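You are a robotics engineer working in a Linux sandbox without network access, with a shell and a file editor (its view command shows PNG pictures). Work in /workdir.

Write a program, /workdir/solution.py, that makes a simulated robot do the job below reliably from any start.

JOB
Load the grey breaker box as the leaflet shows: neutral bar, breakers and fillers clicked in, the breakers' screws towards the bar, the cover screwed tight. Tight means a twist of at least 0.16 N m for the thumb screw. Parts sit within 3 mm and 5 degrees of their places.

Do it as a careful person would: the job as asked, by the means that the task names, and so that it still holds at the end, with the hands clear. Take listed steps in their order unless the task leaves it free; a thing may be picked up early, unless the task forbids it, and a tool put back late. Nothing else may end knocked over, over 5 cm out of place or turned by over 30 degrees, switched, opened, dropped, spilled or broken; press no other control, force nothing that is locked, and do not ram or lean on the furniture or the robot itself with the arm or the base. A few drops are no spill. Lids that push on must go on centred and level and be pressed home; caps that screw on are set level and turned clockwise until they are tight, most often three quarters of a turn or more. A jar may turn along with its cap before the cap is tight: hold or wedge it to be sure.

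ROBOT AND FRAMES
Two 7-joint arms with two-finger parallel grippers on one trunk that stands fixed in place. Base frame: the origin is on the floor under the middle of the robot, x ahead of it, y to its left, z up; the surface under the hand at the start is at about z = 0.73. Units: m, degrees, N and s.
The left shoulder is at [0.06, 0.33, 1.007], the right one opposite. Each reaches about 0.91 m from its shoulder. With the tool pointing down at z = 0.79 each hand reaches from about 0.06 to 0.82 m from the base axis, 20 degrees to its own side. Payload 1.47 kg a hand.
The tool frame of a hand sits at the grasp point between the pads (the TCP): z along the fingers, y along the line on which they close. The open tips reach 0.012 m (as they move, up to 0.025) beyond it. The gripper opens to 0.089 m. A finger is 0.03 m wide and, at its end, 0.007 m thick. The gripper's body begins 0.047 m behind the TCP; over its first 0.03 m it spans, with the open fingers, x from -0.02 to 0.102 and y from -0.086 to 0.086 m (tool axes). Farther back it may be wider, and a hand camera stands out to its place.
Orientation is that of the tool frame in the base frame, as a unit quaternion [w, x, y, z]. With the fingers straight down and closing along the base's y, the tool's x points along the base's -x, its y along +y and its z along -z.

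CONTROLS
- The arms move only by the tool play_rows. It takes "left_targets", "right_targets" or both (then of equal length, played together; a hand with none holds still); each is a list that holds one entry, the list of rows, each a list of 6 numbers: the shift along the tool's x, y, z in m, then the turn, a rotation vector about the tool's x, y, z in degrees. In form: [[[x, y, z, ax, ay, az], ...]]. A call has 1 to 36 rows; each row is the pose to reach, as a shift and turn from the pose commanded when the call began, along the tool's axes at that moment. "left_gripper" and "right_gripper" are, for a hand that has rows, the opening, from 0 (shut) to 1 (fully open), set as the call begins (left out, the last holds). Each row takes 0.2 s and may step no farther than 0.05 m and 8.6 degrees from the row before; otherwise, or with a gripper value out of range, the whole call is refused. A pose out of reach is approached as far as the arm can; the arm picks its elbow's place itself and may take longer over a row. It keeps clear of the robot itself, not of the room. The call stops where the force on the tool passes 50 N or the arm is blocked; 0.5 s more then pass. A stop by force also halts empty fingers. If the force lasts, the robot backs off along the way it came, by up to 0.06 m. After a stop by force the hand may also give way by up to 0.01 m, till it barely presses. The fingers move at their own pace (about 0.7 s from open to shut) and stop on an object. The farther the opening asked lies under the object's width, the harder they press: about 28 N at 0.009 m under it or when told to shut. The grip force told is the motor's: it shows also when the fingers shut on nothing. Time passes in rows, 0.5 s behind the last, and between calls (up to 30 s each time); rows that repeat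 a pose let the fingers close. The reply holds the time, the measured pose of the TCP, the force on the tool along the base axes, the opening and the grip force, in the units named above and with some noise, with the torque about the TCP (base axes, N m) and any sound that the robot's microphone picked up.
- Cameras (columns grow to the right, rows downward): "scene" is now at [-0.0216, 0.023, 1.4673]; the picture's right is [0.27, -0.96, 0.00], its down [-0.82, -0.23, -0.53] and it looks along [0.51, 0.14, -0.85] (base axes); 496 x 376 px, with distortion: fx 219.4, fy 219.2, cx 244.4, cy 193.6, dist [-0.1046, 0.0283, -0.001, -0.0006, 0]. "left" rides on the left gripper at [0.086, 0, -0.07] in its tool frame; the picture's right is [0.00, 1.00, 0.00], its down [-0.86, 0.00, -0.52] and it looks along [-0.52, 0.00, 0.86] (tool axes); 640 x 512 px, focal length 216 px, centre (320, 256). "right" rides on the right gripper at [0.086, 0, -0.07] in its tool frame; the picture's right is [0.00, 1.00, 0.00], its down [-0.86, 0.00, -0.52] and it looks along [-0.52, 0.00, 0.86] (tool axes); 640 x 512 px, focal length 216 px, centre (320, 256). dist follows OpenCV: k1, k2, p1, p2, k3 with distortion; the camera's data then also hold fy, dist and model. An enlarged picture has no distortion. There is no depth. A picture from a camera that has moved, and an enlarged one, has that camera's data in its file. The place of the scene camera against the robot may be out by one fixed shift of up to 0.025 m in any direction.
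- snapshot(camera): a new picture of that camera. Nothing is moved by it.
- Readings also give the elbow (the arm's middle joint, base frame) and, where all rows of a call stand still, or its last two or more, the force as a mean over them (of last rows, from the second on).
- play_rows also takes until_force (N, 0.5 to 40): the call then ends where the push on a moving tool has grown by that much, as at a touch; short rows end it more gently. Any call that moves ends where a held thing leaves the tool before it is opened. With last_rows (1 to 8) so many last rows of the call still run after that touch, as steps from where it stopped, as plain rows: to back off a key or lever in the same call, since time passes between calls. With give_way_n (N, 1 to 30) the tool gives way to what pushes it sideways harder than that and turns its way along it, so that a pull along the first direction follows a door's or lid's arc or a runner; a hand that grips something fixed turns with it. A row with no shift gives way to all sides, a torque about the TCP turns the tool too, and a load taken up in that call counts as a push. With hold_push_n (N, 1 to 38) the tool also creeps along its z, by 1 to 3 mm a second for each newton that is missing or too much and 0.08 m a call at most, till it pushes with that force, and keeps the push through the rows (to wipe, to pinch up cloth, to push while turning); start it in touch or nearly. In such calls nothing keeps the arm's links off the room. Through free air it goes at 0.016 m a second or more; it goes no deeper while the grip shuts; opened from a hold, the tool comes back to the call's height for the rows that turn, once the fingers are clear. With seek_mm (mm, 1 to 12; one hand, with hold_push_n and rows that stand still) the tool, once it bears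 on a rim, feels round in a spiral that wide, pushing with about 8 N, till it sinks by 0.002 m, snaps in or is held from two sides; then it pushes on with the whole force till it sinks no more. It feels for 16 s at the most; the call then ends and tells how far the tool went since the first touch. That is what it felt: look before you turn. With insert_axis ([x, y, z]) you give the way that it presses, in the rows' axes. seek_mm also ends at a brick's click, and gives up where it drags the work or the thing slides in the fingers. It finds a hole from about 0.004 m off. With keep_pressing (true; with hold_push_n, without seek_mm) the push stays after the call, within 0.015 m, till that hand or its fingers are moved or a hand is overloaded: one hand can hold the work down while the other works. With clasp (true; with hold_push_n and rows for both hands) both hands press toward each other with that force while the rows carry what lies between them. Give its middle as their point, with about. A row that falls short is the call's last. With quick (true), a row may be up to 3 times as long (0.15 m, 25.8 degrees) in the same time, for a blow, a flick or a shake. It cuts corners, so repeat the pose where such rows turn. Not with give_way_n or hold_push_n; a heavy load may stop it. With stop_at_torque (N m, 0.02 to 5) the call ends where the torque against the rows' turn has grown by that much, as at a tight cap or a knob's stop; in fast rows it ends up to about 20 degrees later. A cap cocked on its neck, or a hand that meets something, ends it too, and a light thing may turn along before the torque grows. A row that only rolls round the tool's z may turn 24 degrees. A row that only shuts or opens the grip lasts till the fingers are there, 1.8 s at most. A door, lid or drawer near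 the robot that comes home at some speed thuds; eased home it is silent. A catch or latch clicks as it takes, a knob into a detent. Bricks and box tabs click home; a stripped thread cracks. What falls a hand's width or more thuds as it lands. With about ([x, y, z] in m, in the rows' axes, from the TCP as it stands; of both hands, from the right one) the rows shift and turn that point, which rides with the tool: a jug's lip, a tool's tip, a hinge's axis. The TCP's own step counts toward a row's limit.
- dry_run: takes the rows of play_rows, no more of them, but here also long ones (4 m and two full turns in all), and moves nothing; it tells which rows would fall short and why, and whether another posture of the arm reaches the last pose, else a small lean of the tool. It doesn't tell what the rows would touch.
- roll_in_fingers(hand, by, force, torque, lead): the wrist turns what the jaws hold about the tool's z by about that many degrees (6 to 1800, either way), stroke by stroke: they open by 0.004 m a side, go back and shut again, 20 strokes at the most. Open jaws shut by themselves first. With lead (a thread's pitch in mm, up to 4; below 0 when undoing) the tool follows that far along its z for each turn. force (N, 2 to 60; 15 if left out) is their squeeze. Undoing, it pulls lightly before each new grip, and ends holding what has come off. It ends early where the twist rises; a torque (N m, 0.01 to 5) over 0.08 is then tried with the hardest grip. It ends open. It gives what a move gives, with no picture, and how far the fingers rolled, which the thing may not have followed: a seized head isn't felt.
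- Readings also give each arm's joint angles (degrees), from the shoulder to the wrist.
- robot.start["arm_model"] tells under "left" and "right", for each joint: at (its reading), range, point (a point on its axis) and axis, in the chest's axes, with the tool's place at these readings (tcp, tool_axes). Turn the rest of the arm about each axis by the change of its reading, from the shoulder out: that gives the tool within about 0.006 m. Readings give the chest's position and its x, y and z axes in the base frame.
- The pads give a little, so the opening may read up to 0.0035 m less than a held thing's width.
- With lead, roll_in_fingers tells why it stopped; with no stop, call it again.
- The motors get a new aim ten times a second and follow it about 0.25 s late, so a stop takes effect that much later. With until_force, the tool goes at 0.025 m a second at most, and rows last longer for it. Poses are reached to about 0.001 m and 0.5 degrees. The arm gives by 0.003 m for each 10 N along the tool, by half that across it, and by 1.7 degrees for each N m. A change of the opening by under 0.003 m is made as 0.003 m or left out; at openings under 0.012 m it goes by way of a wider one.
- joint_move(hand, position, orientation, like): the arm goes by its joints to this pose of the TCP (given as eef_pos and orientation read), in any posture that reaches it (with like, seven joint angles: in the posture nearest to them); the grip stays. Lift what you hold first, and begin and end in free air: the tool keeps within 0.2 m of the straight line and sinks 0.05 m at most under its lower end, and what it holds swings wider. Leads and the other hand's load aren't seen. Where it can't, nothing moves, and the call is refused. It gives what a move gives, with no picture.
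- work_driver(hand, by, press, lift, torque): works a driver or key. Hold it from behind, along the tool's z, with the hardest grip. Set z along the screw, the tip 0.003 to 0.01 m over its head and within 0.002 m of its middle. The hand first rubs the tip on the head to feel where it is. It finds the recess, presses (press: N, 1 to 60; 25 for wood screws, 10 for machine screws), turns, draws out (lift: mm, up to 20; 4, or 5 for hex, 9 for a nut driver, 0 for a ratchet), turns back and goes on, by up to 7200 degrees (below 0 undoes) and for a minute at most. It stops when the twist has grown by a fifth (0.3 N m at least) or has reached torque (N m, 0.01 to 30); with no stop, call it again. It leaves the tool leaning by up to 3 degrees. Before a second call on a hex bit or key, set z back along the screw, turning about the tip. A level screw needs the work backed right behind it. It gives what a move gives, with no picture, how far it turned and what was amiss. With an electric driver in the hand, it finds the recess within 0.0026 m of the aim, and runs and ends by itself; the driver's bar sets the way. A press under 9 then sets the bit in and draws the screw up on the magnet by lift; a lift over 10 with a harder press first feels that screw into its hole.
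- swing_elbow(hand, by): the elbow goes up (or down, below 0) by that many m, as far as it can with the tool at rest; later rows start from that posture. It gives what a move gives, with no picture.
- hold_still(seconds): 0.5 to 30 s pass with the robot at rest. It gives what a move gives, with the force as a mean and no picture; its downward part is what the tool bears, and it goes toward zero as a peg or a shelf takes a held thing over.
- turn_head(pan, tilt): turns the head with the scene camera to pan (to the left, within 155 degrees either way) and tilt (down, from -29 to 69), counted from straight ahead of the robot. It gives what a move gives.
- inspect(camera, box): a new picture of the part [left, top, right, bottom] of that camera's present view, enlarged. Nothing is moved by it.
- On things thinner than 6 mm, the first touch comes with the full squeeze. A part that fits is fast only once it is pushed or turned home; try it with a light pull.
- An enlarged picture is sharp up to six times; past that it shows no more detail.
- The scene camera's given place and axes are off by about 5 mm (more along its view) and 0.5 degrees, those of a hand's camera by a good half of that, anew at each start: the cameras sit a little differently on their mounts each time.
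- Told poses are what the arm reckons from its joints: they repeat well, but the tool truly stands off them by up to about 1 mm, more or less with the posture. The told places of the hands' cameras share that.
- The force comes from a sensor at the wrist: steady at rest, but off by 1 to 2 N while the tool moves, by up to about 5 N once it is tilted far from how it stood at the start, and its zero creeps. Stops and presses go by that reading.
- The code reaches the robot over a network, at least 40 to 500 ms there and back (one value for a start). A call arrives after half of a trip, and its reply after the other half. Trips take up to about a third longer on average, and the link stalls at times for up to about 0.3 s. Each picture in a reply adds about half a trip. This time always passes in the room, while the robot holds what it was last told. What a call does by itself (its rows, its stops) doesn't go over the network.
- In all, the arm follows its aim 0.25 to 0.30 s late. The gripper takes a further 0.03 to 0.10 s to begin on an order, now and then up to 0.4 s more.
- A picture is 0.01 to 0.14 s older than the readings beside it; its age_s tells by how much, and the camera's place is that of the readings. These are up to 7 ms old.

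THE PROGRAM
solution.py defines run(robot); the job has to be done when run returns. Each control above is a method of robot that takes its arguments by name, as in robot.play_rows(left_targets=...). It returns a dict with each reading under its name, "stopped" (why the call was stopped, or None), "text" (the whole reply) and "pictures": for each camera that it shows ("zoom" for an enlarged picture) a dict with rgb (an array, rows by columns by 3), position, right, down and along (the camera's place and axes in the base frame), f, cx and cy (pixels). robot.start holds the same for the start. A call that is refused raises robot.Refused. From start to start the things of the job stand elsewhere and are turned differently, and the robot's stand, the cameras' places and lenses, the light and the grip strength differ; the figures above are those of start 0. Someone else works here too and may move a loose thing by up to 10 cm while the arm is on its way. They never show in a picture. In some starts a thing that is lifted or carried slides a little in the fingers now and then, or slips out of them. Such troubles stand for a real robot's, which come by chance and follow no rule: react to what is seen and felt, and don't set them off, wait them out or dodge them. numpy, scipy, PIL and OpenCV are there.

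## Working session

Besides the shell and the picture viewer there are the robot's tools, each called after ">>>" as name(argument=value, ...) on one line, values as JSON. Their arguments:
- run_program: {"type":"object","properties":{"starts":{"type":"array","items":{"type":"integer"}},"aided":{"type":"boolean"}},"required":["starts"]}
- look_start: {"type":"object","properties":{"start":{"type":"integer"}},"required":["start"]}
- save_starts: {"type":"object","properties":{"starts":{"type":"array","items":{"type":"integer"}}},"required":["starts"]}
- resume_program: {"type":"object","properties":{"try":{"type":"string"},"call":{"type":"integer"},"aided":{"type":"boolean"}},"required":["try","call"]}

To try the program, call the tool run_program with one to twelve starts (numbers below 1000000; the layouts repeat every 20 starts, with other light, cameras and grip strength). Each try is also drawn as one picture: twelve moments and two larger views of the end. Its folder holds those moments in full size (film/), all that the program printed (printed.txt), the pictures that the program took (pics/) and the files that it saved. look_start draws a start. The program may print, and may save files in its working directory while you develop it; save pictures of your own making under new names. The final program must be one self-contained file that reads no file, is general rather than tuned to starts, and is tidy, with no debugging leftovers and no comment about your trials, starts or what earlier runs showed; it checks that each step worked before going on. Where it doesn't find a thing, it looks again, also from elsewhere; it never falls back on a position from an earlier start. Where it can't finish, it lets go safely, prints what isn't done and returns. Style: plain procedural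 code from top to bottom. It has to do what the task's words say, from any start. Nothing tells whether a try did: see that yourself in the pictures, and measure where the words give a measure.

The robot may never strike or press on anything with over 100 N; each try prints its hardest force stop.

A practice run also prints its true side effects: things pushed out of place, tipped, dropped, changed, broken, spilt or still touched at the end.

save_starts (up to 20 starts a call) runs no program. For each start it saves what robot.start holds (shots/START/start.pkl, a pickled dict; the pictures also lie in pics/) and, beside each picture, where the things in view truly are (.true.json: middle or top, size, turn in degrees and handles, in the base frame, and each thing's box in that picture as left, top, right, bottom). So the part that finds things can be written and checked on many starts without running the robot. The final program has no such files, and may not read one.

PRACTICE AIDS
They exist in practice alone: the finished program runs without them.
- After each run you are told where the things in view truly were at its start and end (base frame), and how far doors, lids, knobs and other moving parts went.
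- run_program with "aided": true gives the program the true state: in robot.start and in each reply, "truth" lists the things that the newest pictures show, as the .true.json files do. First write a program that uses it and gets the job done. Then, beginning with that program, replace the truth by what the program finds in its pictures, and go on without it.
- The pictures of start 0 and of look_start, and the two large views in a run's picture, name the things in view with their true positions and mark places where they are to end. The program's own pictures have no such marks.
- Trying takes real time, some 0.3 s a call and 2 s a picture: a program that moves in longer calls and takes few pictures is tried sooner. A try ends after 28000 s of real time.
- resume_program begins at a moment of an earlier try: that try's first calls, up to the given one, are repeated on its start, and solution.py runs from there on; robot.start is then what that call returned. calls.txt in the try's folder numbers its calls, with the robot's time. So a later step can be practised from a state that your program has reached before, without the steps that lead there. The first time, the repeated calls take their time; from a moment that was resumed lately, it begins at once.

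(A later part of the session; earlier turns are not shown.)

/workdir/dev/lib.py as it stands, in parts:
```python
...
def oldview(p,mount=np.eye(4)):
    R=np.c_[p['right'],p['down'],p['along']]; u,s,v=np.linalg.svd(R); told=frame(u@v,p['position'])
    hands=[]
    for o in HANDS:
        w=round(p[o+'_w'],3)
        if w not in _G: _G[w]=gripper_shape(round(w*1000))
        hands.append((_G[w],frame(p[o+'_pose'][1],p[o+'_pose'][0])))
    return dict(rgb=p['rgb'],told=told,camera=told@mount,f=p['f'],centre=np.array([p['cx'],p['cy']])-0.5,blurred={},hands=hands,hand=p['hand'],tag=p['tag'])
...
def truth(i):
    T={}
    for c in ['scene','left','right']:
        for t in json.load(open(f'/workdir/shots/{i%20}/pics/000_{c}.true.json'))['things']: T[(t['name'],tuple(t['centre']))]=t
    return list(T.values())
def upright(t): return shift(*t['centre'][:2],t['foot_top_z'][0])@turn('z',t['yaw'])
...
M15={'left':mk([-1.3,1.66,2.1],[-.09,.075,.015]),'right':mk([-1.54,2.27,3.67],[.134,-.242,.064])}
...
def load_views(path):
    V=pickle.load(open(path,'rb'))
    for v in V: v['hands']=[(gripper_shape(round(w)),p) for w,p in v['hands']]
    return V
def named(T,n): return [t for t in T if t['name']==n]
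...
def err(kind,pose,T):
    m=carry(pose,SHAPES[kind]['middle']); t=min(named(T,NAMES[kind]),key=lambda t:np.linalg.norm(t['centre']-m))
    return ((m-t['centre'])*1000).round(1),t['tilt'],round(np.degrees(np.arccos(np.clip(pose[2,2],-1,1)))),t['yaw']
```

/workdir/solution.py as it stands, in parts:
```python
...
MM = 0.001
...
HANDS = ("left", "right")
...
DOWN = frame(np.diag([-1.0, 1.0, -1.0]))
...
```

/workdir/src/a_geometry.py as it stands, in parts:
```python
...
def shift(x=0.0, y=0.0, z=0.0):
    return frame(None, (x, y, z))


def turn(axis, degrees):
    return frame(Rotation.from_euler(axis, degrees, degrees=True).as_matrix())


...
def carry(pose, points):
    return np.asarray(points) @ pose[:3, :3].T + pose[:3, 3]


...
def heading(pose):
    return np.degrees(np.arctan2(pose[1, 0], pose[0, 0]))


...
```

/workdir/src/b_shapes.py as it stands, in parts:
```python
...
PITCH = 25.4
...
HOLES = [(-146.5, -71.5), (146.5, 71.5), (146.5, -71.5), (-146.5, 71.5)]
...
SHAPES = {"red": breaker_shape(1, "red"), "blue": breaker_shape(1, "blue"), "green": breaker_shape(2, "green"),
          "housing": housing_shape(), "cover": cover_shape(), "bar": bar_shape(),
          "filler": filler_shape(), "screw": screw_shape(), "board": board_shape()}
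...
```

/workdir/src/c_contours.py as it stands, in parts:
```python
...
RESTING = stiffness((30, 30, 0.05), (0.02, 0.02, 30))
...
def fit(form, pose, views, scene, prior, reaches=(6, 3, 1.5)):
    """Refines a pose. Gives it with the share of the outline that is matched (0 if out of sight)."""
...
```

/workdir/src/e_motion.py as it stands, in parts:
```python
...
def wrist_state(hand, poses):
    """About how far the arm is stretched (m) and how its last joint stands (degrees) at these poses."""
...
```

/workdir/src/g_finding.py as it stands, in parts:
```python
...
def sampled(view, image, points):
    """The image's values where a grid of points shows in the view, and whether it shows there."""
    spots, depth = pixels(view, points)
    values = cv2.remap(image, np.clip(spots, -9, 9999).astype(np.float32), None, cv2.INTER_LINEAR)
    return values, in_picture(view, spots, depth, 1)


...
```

```bash
cd /workdir && ls runs; grep -h -i "short" runs/*/printed.txt | cut -c1-700 | head -5; sed -n 1,60p runs/010_start15/printed.txt | cut -c1-220; cat dev/base.py | sed -n 1,56p | grep -n "def say" -A8
```

```text
002_start5
003_start0
004_start0
005_start0
006_start15
007_start15
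008_start0
008_start1
008_start2
008_start3
008_start4
008_start5
008_start6
008_start7
008_start8
008_start9
009_start15
010_start15
011_start15
012_start15
013_start22
013_start25
013_start30
013_start31
013_start32
013_start34
013_start39
{'stopped': None, 'text': 'left hand would fall short: row 2 (row 2: the arm is stretched; short by 0.079 m and 0.0 degrees; no clear posture reaches the last pose from here)', 'left hand would fall short': 'row 2 (row 2: the arm is stretched; short by 0.079 m and 0.0 degrees; no clear posture reaches the last pose from here)', 'pictures': {}}
shut l [0.4803, 0.2457, 0.7918] F [0.5, -0.3, 0.2] w 0.0121 27.3 err [0.2, -0.1, 0.4] 0.1 | 
up l [0.4799, 0.246, 0.8002] F [-0.5, 0.0, -3.1] w 0.0121 28.4 err [-0.2, 0.2, -1.2] 0.6 | 
[-0.22 -0.17  0.06]
up l [0.4797, 0.2456, 0.8227] F [-0.4, -0.4, -3.7] w 0.0136 27.4 err [-0.4, -0.2, 1.3] 0.7 | 
[-0.35 -0.1   0.1 ]
up l [0.4803, 0.2462, 0.871] F [0.1, 0.4, -4.3] w 0.0161 28.3 err [0.2, 0.4, -0.4] 0.2 | 
[-0.33 -0.1   0.05]
over l [0.4837, -0.1009, 0.8754] F [1.5, 18.4, -10.1] w 0.0183 28.6  | 
[-0.17 -0.17 -0.94]
down l [0.4859, -0.1086, 0.8432] F [2.1, 3.0, -3.8] w 0.0164 27.9 err [5.7, 5.7, 9.8] 1.4 | stopped in row 7 (left hand): the force on the tool changed by as much as was asked; the commanded pose now lies on the row's li
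[-0.24 -0.07 -0.74]
screw at r [0.459, -0.195, 0.7872] F [0.4, 0.6, -0.2] w 0.0372 0.0 err [-0.3, -0.6, -1.2] 0.3 | 
screw shut r [0.4595, -0.1945, 0.7881] F [-0.2, 0.2, 0.1] w 0.0 21.1 err [0.2, -0.1, -0.3] 0.3 | 
screw up r [0.4591, -0.1958, 0.9278] F [0.0, 0.2, -0.2] w 0.0 20.9  | 
touch r [0.4085, -0.1112, 0.8369] F [0.5, 0.2, 0.4] w 0.0 20.9 err [-0.2, 0.6, -9.5] 0.4 | stopped in row 10 (right hand): the force on the tool changed by as much as was asked; the commanded pose now lies on the row's l
roll r [0.4085, -0.1112, 0.8369] F [0.1, 0.4, 0.2] w 0.0 20.6 err [-0.2, 0.6, -9.5] 0.4 | fingers rolled: 0.0 strokes: 0 stopped: the jaws are shut, and hold nothing
{'stopped': 'the jaws are shut, and hold nothing', 'clock': 64.0, 'right_eef_pos': [0.4085, -0.1112, 0.8369], 'right_orientation': [-0.001, 1.0, -0.001, -0.003], 'right_contact_force': [0.1, 0.4, 0.2], 'right_mean force'
roll r [0.4085, -0.1112, 0.8369] F [0.1, 0.3, 0.3] w 0.0 20.9 err [-0.2, 0.6, -9.5] 0.4 | fingers rolled: 0.0 strokes: 0 stopped: the jaws are shut, and hold nothing
roll r [0.4085, -0.1112, 0.8369] F [0.2, 0.1, 0.2] w 0.0 21.0 err [-0.2, 0.6, -9.5] 0.4 | fingers rolled: 0.0 strokes: 0 stopped: the jaws are shut, and hold nothing
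roll r [0.4085, -0.1112, 0.8369] F [0.1, 0.4, 0.1] w 0.0 20.5 err [-0.2, 0.6, -9.5] 0.4 | fingers rolled: 0.0 strokes: 0 stopped: the jaws are shut, and hold nothing
roll r [0.4085, -0.1112, 0.8369] F [0.4, 0.3, 0.3] w 0.0 21.0 err [-0.2, 0.6, -9.5] 0.4 | fingers rolled: 0.0 strokes: 0 stopped: the jaws are shut, and hold nothing
screw at r [0.5112, -0.1942, 0.788] F [0.0, 0.0, 0.2] w 0.0369 0.1 err [-0.1, 0.2, -0.4] 0.1 | 
screw shut r [0.5112, -0.194, 0.7881] F [0.0, 0.0, 0.2] w 0.0 22.4 err [-0.1, 0.4, -0.3] 0.1 | 
screw up r [0.5118, -0.1946, 0.9289] F [-0.3, 0.1, -0.5] w 0.0 22.8  | 
touch r [0.5516, -0.1113, 0.8344] F [0.1, 0.4, 0.4] w 0.0 22.7 err [-0.1, 0.5, -12.0] 0.2 | stopped in row 12 (right hand): the force on the tool changed by as much as was asked; the commanded pose now lies on the row's 
roll r [0.5516, -0.1113, 0.8345] F [0.2, 0.4, 0.6] w 0.0 22.5 err [-0.1, 0.5, -11.9] 0.2 | fingers rolled: 0.0 strokes: 0 stopped: the jaws are shut, and hold nothing
roll r [0.5516, -0.1113, 0.8345] F [0.3, 0.5, 0.6] w 0.0 22.5 err [-0.1, 0.5, -11.9] 0.2 | fingers rolled: 0.0 strokes: 0 stopped: the jaws are shut, and hold nothing
roll r [0.5516, -0.1113, 0.8345] F [0.1, 0.2, 0.6] w 0.0 22.8 err [-0.1, 0.5, -11.9] 0.2 | fingers rolled: 0.0 strokes: 0 stopped: the jaws are shut, and hold nothing
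roll r [0.5516, -0.1113, 0.8345] F [0.2, 0.3, 0.6] w 0.0 22.6 err [-0.1, 0.5, -11.9] 0.2 | fingers rolled: 0.0 strokes: 0 stopped: the jaws are shut, and hold nothing
roll r [0.5516, -0.1113, 0.8345] F [0.2, 0.5, 0.6] w 0.0 23.3 err [-0.1, 0.5, -11.9] 0.2 | fingers rolled: 0.0 strokes: 0 stopped: the jaws are shut, and hold nothing
filler at r [0.3688, -0.2171, 0.7854] F [0.3, 0.3, 0.0] w 0.04 0.1 err [0.5, 0.2, 0.0] 0.2 | 
filler shut r [0.3687, -0.2173, 0.7852] F [0.0, 0.2, 0.2] w 0.0 22.7 err [0.4, 0.0, -0.2] 0.1 | 
filler up r [0.3678, -0.2173, 0.925] F [0.5, -0.3, 0.0] w 0.0 23.1  | 
filler above r [0.4961, -0.0801, 0.9317] F [0.1, -0.4, -0.3] w 0.0 22.5 err [0.9, -0.5, -0.2] 0.2 | 
filler touch r [0.4958, -0.0797, 0.8332] F [-0.5, -0.5, 0.4] w 0.0 23.2 err [0.6, -0.1, -8.7] 0.2 | stopped in row 15 (right hand): the force on the tool changed by as much as was asked; the commanded pose now lies on th
filler push r [0.496, -0.0797, 0.8331] F [-0.5, -0.9, 2.6] w 0.0 22.2 err [0.8, -0.1, -8.8] 0.2 | 
filler push r [0.496, -0.0797, 0.8331] F [-2.2, -1.8, 7.4] w 0.0 22.7 err [0.8, -0.1, -8.8] 0.3 | 
filler push r [0.496, -0.0796, 0.833] F [-3.0, -2.4, 9.3] w 0.0 22.2 err [0.8, 0.0, -8.9] 0.3 | 
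filler push r [0.496, -0.0796, 0.8329] F [-4.2, -3.5, 13.6] w 0.0 22.1 err [0.8, 0.0, -9.0] 0.4 | 
filler push r [0.496, -0.0795, 0.8329] F [-4.8, -4.2, 15.9] w 0.0 21.7 err [0.8, 0.1, -9.0] 0.4 | 
filler push r [0.4961, -0.0794, 0.8328] F [-4.5, -4.4, 19.2] w 0.0 21.9 err [0.9, 0.2, -9.1] 0.4 | 
filler push r [0.4961, -0.0794, 0.8328] F [-4.9, -5.2, 21.4] w 0.0 21.5 err [0.9, 0.2, -9.1] 0.5 | 
filler push r [0.4961, -0.0793, 0.8327] F [-6.6, -6.1, 25.6] w 0.0 22.1 err [0.9, 0.3, -9.2] 0.6 | 
filler push r [0.4962, -0.0792, 0.8327] F [-7.4, -7.0, 27.9] w 0.0 21.9 err [1.0, 0.4, -9.2] 0.7 | 
filler push r [0.4963, -0.0791, 0.8327] F [-8.9, -8.0, 32.3] w 0.0 22.0 err [1.1, 0.5, -9.2] 0.8 | 
filler push r [0.4963, -0.079, 0.8327] F [-9.4, -8.8, 34.6] w 0.0 22.2 err [1.1, 0.6, -9.2] 0.9 | 
filler push r [0.4964, -0.0789, 0.8326] F [-10.3, -9.2, 36.8] w 0.0 22.7 err [1.2, 0.7, -9.3] 1.0 | 
filler back r [0.4966, -0.0791, 0.8329] F [-4.6, -5.0, 19.9] w 0.0 22.6 err [1.4, 0.5, -9.0] 0.4 | 
filler back r [0.4966, -0.0791, 0.833] F [-2.4, -3.2, 13.1] w 0.0 22.3 err [1.4, 0.5, -8.9] 0.3 | 
```

```bash
cd /workdir && cat > dev/t13.py <<'E'
exec(open('/workdir/dev/lib.py').read())
for s in range(20):
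    T=truth(s); H=upright(named(T,'breaker housing')[0]); C=upright(named(T,'breaker cover')[0])
    out=[]
    pts=[(x,y,80) for x,y in HOLES]; pts.sort(key=lambda p:tuple(np.round(carry(H,np.array(p)*MM)[:2][::-1]*[4,20])))
    for p in pts+[(-4*PITCH,15,72),(3.5*PITCH,15,72),(4.5*PITCH,15,88),(0,-52,50)]:
        q=carry(H,np.array(p)*MM); out.append('/'.join('%2d'%round(wrist_state(h,shift(*q)@DOWN)[0]*100) for h in HANDS))
    r=np.array([t['centre'] for t in named(T,'thumb screw')])
    print('%2d'%s,H[:2,3].round(2),'%4d'%heading(H),'holes',*out[:4],'| green',out[4],'s8',out[5],'s9',out[6],'bar',out[7],'rack',[round(100*max(wrist_state(h,shift(*q)@DOWN)[0] for q in r)) for h in HANDS])
E
python dev/t13.py; python - <<'E'
import pickle,numpy as np
s=pickle.load(open('/workdir/shots/0/start.pkl','rb'))
print(s.keys()); 
m=s['arm_model']['left']; print(m)
E
```

```text
 0 [ 0.5  -0.03]   82 holes 53/32 64/44 50/62 37/53 | green 54/39 s8 44/52 s9 43/54 bar 54/50 rack [70, 40]
 1 [0.56 0.05]  -92 holes 52/41 63/53 38/61 52/70 | green 47/63 s8 56/51 s9 57/50 bar 45/51 rack [69, 46]
 2 [0.56 0.02]  -89 holes 55/40 66/53 38/58 52/68 | green 48/61 s8 58/50 s9 59/49 bar 47/49 rack [72, 47]
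 3 [0.49 0.04]  -91 holes 49/35 59/47 32/56 45/65 | green 41/57 s8 51/45 s9 53/44 bar 40/45 rack [66, 40]
 4 [ 0.49 -0.  ]  -92 holes 52/33 62/46 34/53 47/62 | green 44/55 s8 54/43 s9 56/42 bar 43/43 rack [69, 39]
 5 [ 0.76 -0.  ]   89 holes 71/58 83/72 59/72 72/84 | green 74/65 s8 66/73 s9 65/75 bar 75/75 rack [79, 59]
 6 [ 0.59 -0.04]  -85 holes 63/42 73/56 43/55 56/66 | green 53/59 s8 65/52 s9 67/51 bar 54/48 rack [73, 45]
 7 [0.55 0.03]  -92 holes 53/40 64/52 38/59 52/69 | green 48/62 s8 56/50 s9 58/49 bar 46/50 rack [70, 45]
 8 [ 0.63 -0.02]  -89 holes 63/45 73/59 46/61 60/72 | green 56/64 s8 65/55 s9 67/55 bar 55/53 rack [79, 53]
 9 [0.54 0.09]  -91 holes 49/42 60/54 35/63 49/72 | green 44/65 s8 52/52 s9 54/51 bar 42/53 rack [65, 47]
10 [0.56 0.02]  -89 holes 56/40 66/53 38/58 52/68 | green 48/61 s8 58/50 s9 60/49 bar 47/49 rack [72, 47]
11 [ 0.53 -0.02]  -89 holes 56/36 66/50 37/54 50/64 | green 47/57 s8 58/46 s9 60/45 bar 47/45 rack [73, 43]
12 [ 0.71 -0.02]   92 holes 69/53 81/67 54/66 67/78 | green 71/60 s8 61/67 s9 60/69 bar 71/69 rack [80, 55]
13 [ 0.53 -0.06]  -89 holes 60/35 69/48 40/50 52/61 | green 49/53 s8 61/44 s9 63/44 bar 50/42 rack [77, 43]
14 [0.52 0.04]  -91 holes 51/38 61/51 35/58 48/67 | green 44/60 s8 53/48 s9 55/47 bar 42/48 rack [65, 46]
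15 [0.48 0.04]  -89 holes 49/34 59/47 31/55 44/64 | green 40/56 s8 51/44 s9 53/43 bar 40/44 rack [66, 40]
16 [ 0.6  -0.07]  -89 holes 64/41 74/55 46/55 59/66 | green 55/59 s8 66/51 s9 68/50 bar 55/48 rack [81, 49]
17 [ 0.49 -0.06]  -89 holes 57/31 66/45 36/48 48/58 | green 45/51 s8 58/41 s9 60/40 bar 47/39 rack [74, 39]
18 [ 0.59 -0.06]  -89 holes 63/41 73/55 45/55 58/66 | green 54/59 s8 65/51 s9 67/50 bar 54/48 rack [80, 49]
19 [ 0.6  -0.09]   86 holes 65/40 76/53 48/54 61/65 | green 66/46 s8 55/55 s9 54/56 bar 65/56 rack [77, 43]
dict_keys(['stopped', 'text', 'clock', 'left_eef_pos', 'left_orientation', 'left_contact_force', 'left_wrist_torque', 'left_grip_width', 'left_grasp_force', 'left_joint angles', 'left_elbow', 'right_eef_pos', 'right_orientation', 'right_contact_force', 'right_wrist_torque', 'right_grip_width', 'right_grasp_force', 'right_joint angles', 'right_elbow', 'chest position', 'chest axes', 'head pan, tilt', 'pictures', 'arm_model'])
{'at': [39.24, -15.85, -14.57, 122.63, -4.13, 72.81, -153.57], 'range': [[-175.0, 175.0], [-116.0, 118.0], [-175.0, 175.0], [-3.0, 181.0], [-175.0, 175.0], [-95.0, 178.0], [-175.0, 175.0]], 'point': [[0.06, 0.33, 0.0], [0.06, 0.33, 0.0], [-0.002, 0.3806, 0.2819], [0.0442, 0.3599, 0.2957], [0.3602, 0.2091, 0.2682], [0.3602, 0.2091, 0.2682], [0.4282, 0.1754, 0.1711]], 'axis': [[0.0, 0.0, -1.0], [0.6326, 0.7745, 0.0], [0.2115, -0.1728, -0.962], [0.4248, 0.9027, -0.0687], [-0.8554, 0.4251, 0.2961], [0.4451, 0.8955, 0.0], [0.0005, -0.0003, 1.0]], 'slides': [False, False, False, False, False, False, False], 'tcp': [0.4281, 0.1754, 0.0213], 'tool_axes': [[-1.0, -0.0001, 0.0005], [-0.0001, 1.0, 0.0003], [-0.0005, 0.0003, -1.0]]}
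```

```bash
cd /workdir && cat > dev/t14.py <<'E'
exec(open('/workdir/dev/lib.py').read())
def ripple(pose,views):
    xs=np.arange(-52.2,52.2,0.725); grid=np.array([[(x,y,17.3) for x in xs] for y in (-2,0,2)])*MM
    out=[]
    for v in views:
        c,sh=sampled(v,v['rgb'],carry(pose,grid))
        if sh.mean()<0.99: continue
        l=np.log(c.max(2)+6.).mean(0); l-=np.convolve(np.pad(l,8,'reflect'),np.ones(16)/16,'valid')[:len(l)]
        out.append((l*np.exp(2j*np.pi*xs/11.6)).mean())
    return np.array(out)
for s in map(int,sys.argv[1:]):
    V=load_views(f'runs/013_start{s}/log.pkl'); M,F=pickle.load(open(f'runs/013_start{s}/found.pkl','rb')); T=truth(s)
    for v in V: v['camera']=v['told']@M[v['hand']]
    P=[p for k,p in F if k=='bar'][0]; sc=[(SHAPES['board'],shift(z=-.014)@F[1][1])]+[(SHAPES[k],p) for k,p in F if k!='bar']
    P,q=max((fit(SHAPES['bar'],P@shift(x=d),V,sc,RESTING) for d in (-.01,0,.01)),key=lambda f:f[1])
    for r in (0,180):
        Q,q=fit(SHAPES['bar'],P@shift(z=.008)@turn('x',r)@shift(z=-.008),V,sc,RESTING); a=ripple(Q,V)
        print(s,r,round(q,2),err('bar',Q,T)[0],(abs(a)*100).round().astype(int),'coh',np.round(a.mean()*100,1))
V=[oldview(p,M15[p['hand']]) for p in pickle.load(open('runs/007_start15/log.pkl','rb')) if p['tag']=='bar']
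P=shift(0.2689, 0.4031, 0.747) @ turn('z', -81.77) @ turn('x', 90)
for r in (0,180):
    Q,q=fit(SHAPES['bar'],P@shift(z=.008)@turn('x',r)@shift(z=-.008),V,[],RESTING); print(q,(ripple(Q,V)*100).round())
E
python dev/t14.py 22 25 30 31 32 34 39
```

```text
22 0 0.89 [ 0.1  0.9 -0. ] [0 0 1 0 0 0 1 2 0 0] coh (0.3-0.2j)
22 180 0.82 [ 1.9  0.7 -0. ] [ 5  0  5  0 10  9 11 10  8  2] coh (4.9-1.4j)
25 0 0.75 [-1.2 -1.8 -0. ] [ 5  0  4  0 13  2  1  6 14] coh (3.8-2.6j)
25 180 0.74 [-0.3 -0.2 -0. ] [0 0 0 0 0 0 0 0] coh (0.1-0j)
30 0 0.91 [-0.6 -0.9 -0. ] [0 1 1 1 0 1 0 1] coh (0.5-0j)
30 180 0.63 [ 0.9 -1.3 -0. ] [0 2 0 0 0 0 0 0] coh (-0.1-0j)
31 0 0.73 [-1.8  0.  -0. ] [0 1 0 1 1 0 0 0 0 0 2 0] coh (0.2-0j)
31 180 0.71 [-2.3 -1.6 -0.1] [0 6 0 2 1 7 1 3 3 2 5 1] coh (1+0.8j)
32 0 0.83 [0.  1.5 0. ] [ 0  3  0 10  0  3  0  1  0  5] coh (2+0.6j)
32 180 0.7 [ 0.6 -0.1  0. ] [0 0 0 1 0 1 1 0 0 1 0] coh -0.1j
34 0 0.85 [ 0.6  0.5 -0.1] [0 7 0 1 0 0 2 1] coh (0.7+0.5j)
34 180 0.57 [ 0.8 -1.1 -0.1] [0 0 1 0 0 0 0 0 1 1] coh (-0.1+0j)
39 0 0.73 [ 0.9 -0.4 -0. ] [0 1 0 1 1 1 1 1 1 0 0] coh -0j
39 180 0.82 [-0.4 -1.1 -0. ] [0 1 0 2 2 2 4 7 3 3 1] coh (0.3+1.4j)
0.7883831865133539 [12.-4.j  7.-5.j  4.-2.j  2.+0.j]
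0.5641081568976946 [-1.-1.j -0.-0.j -1.-0.j -0.+0.j]
```

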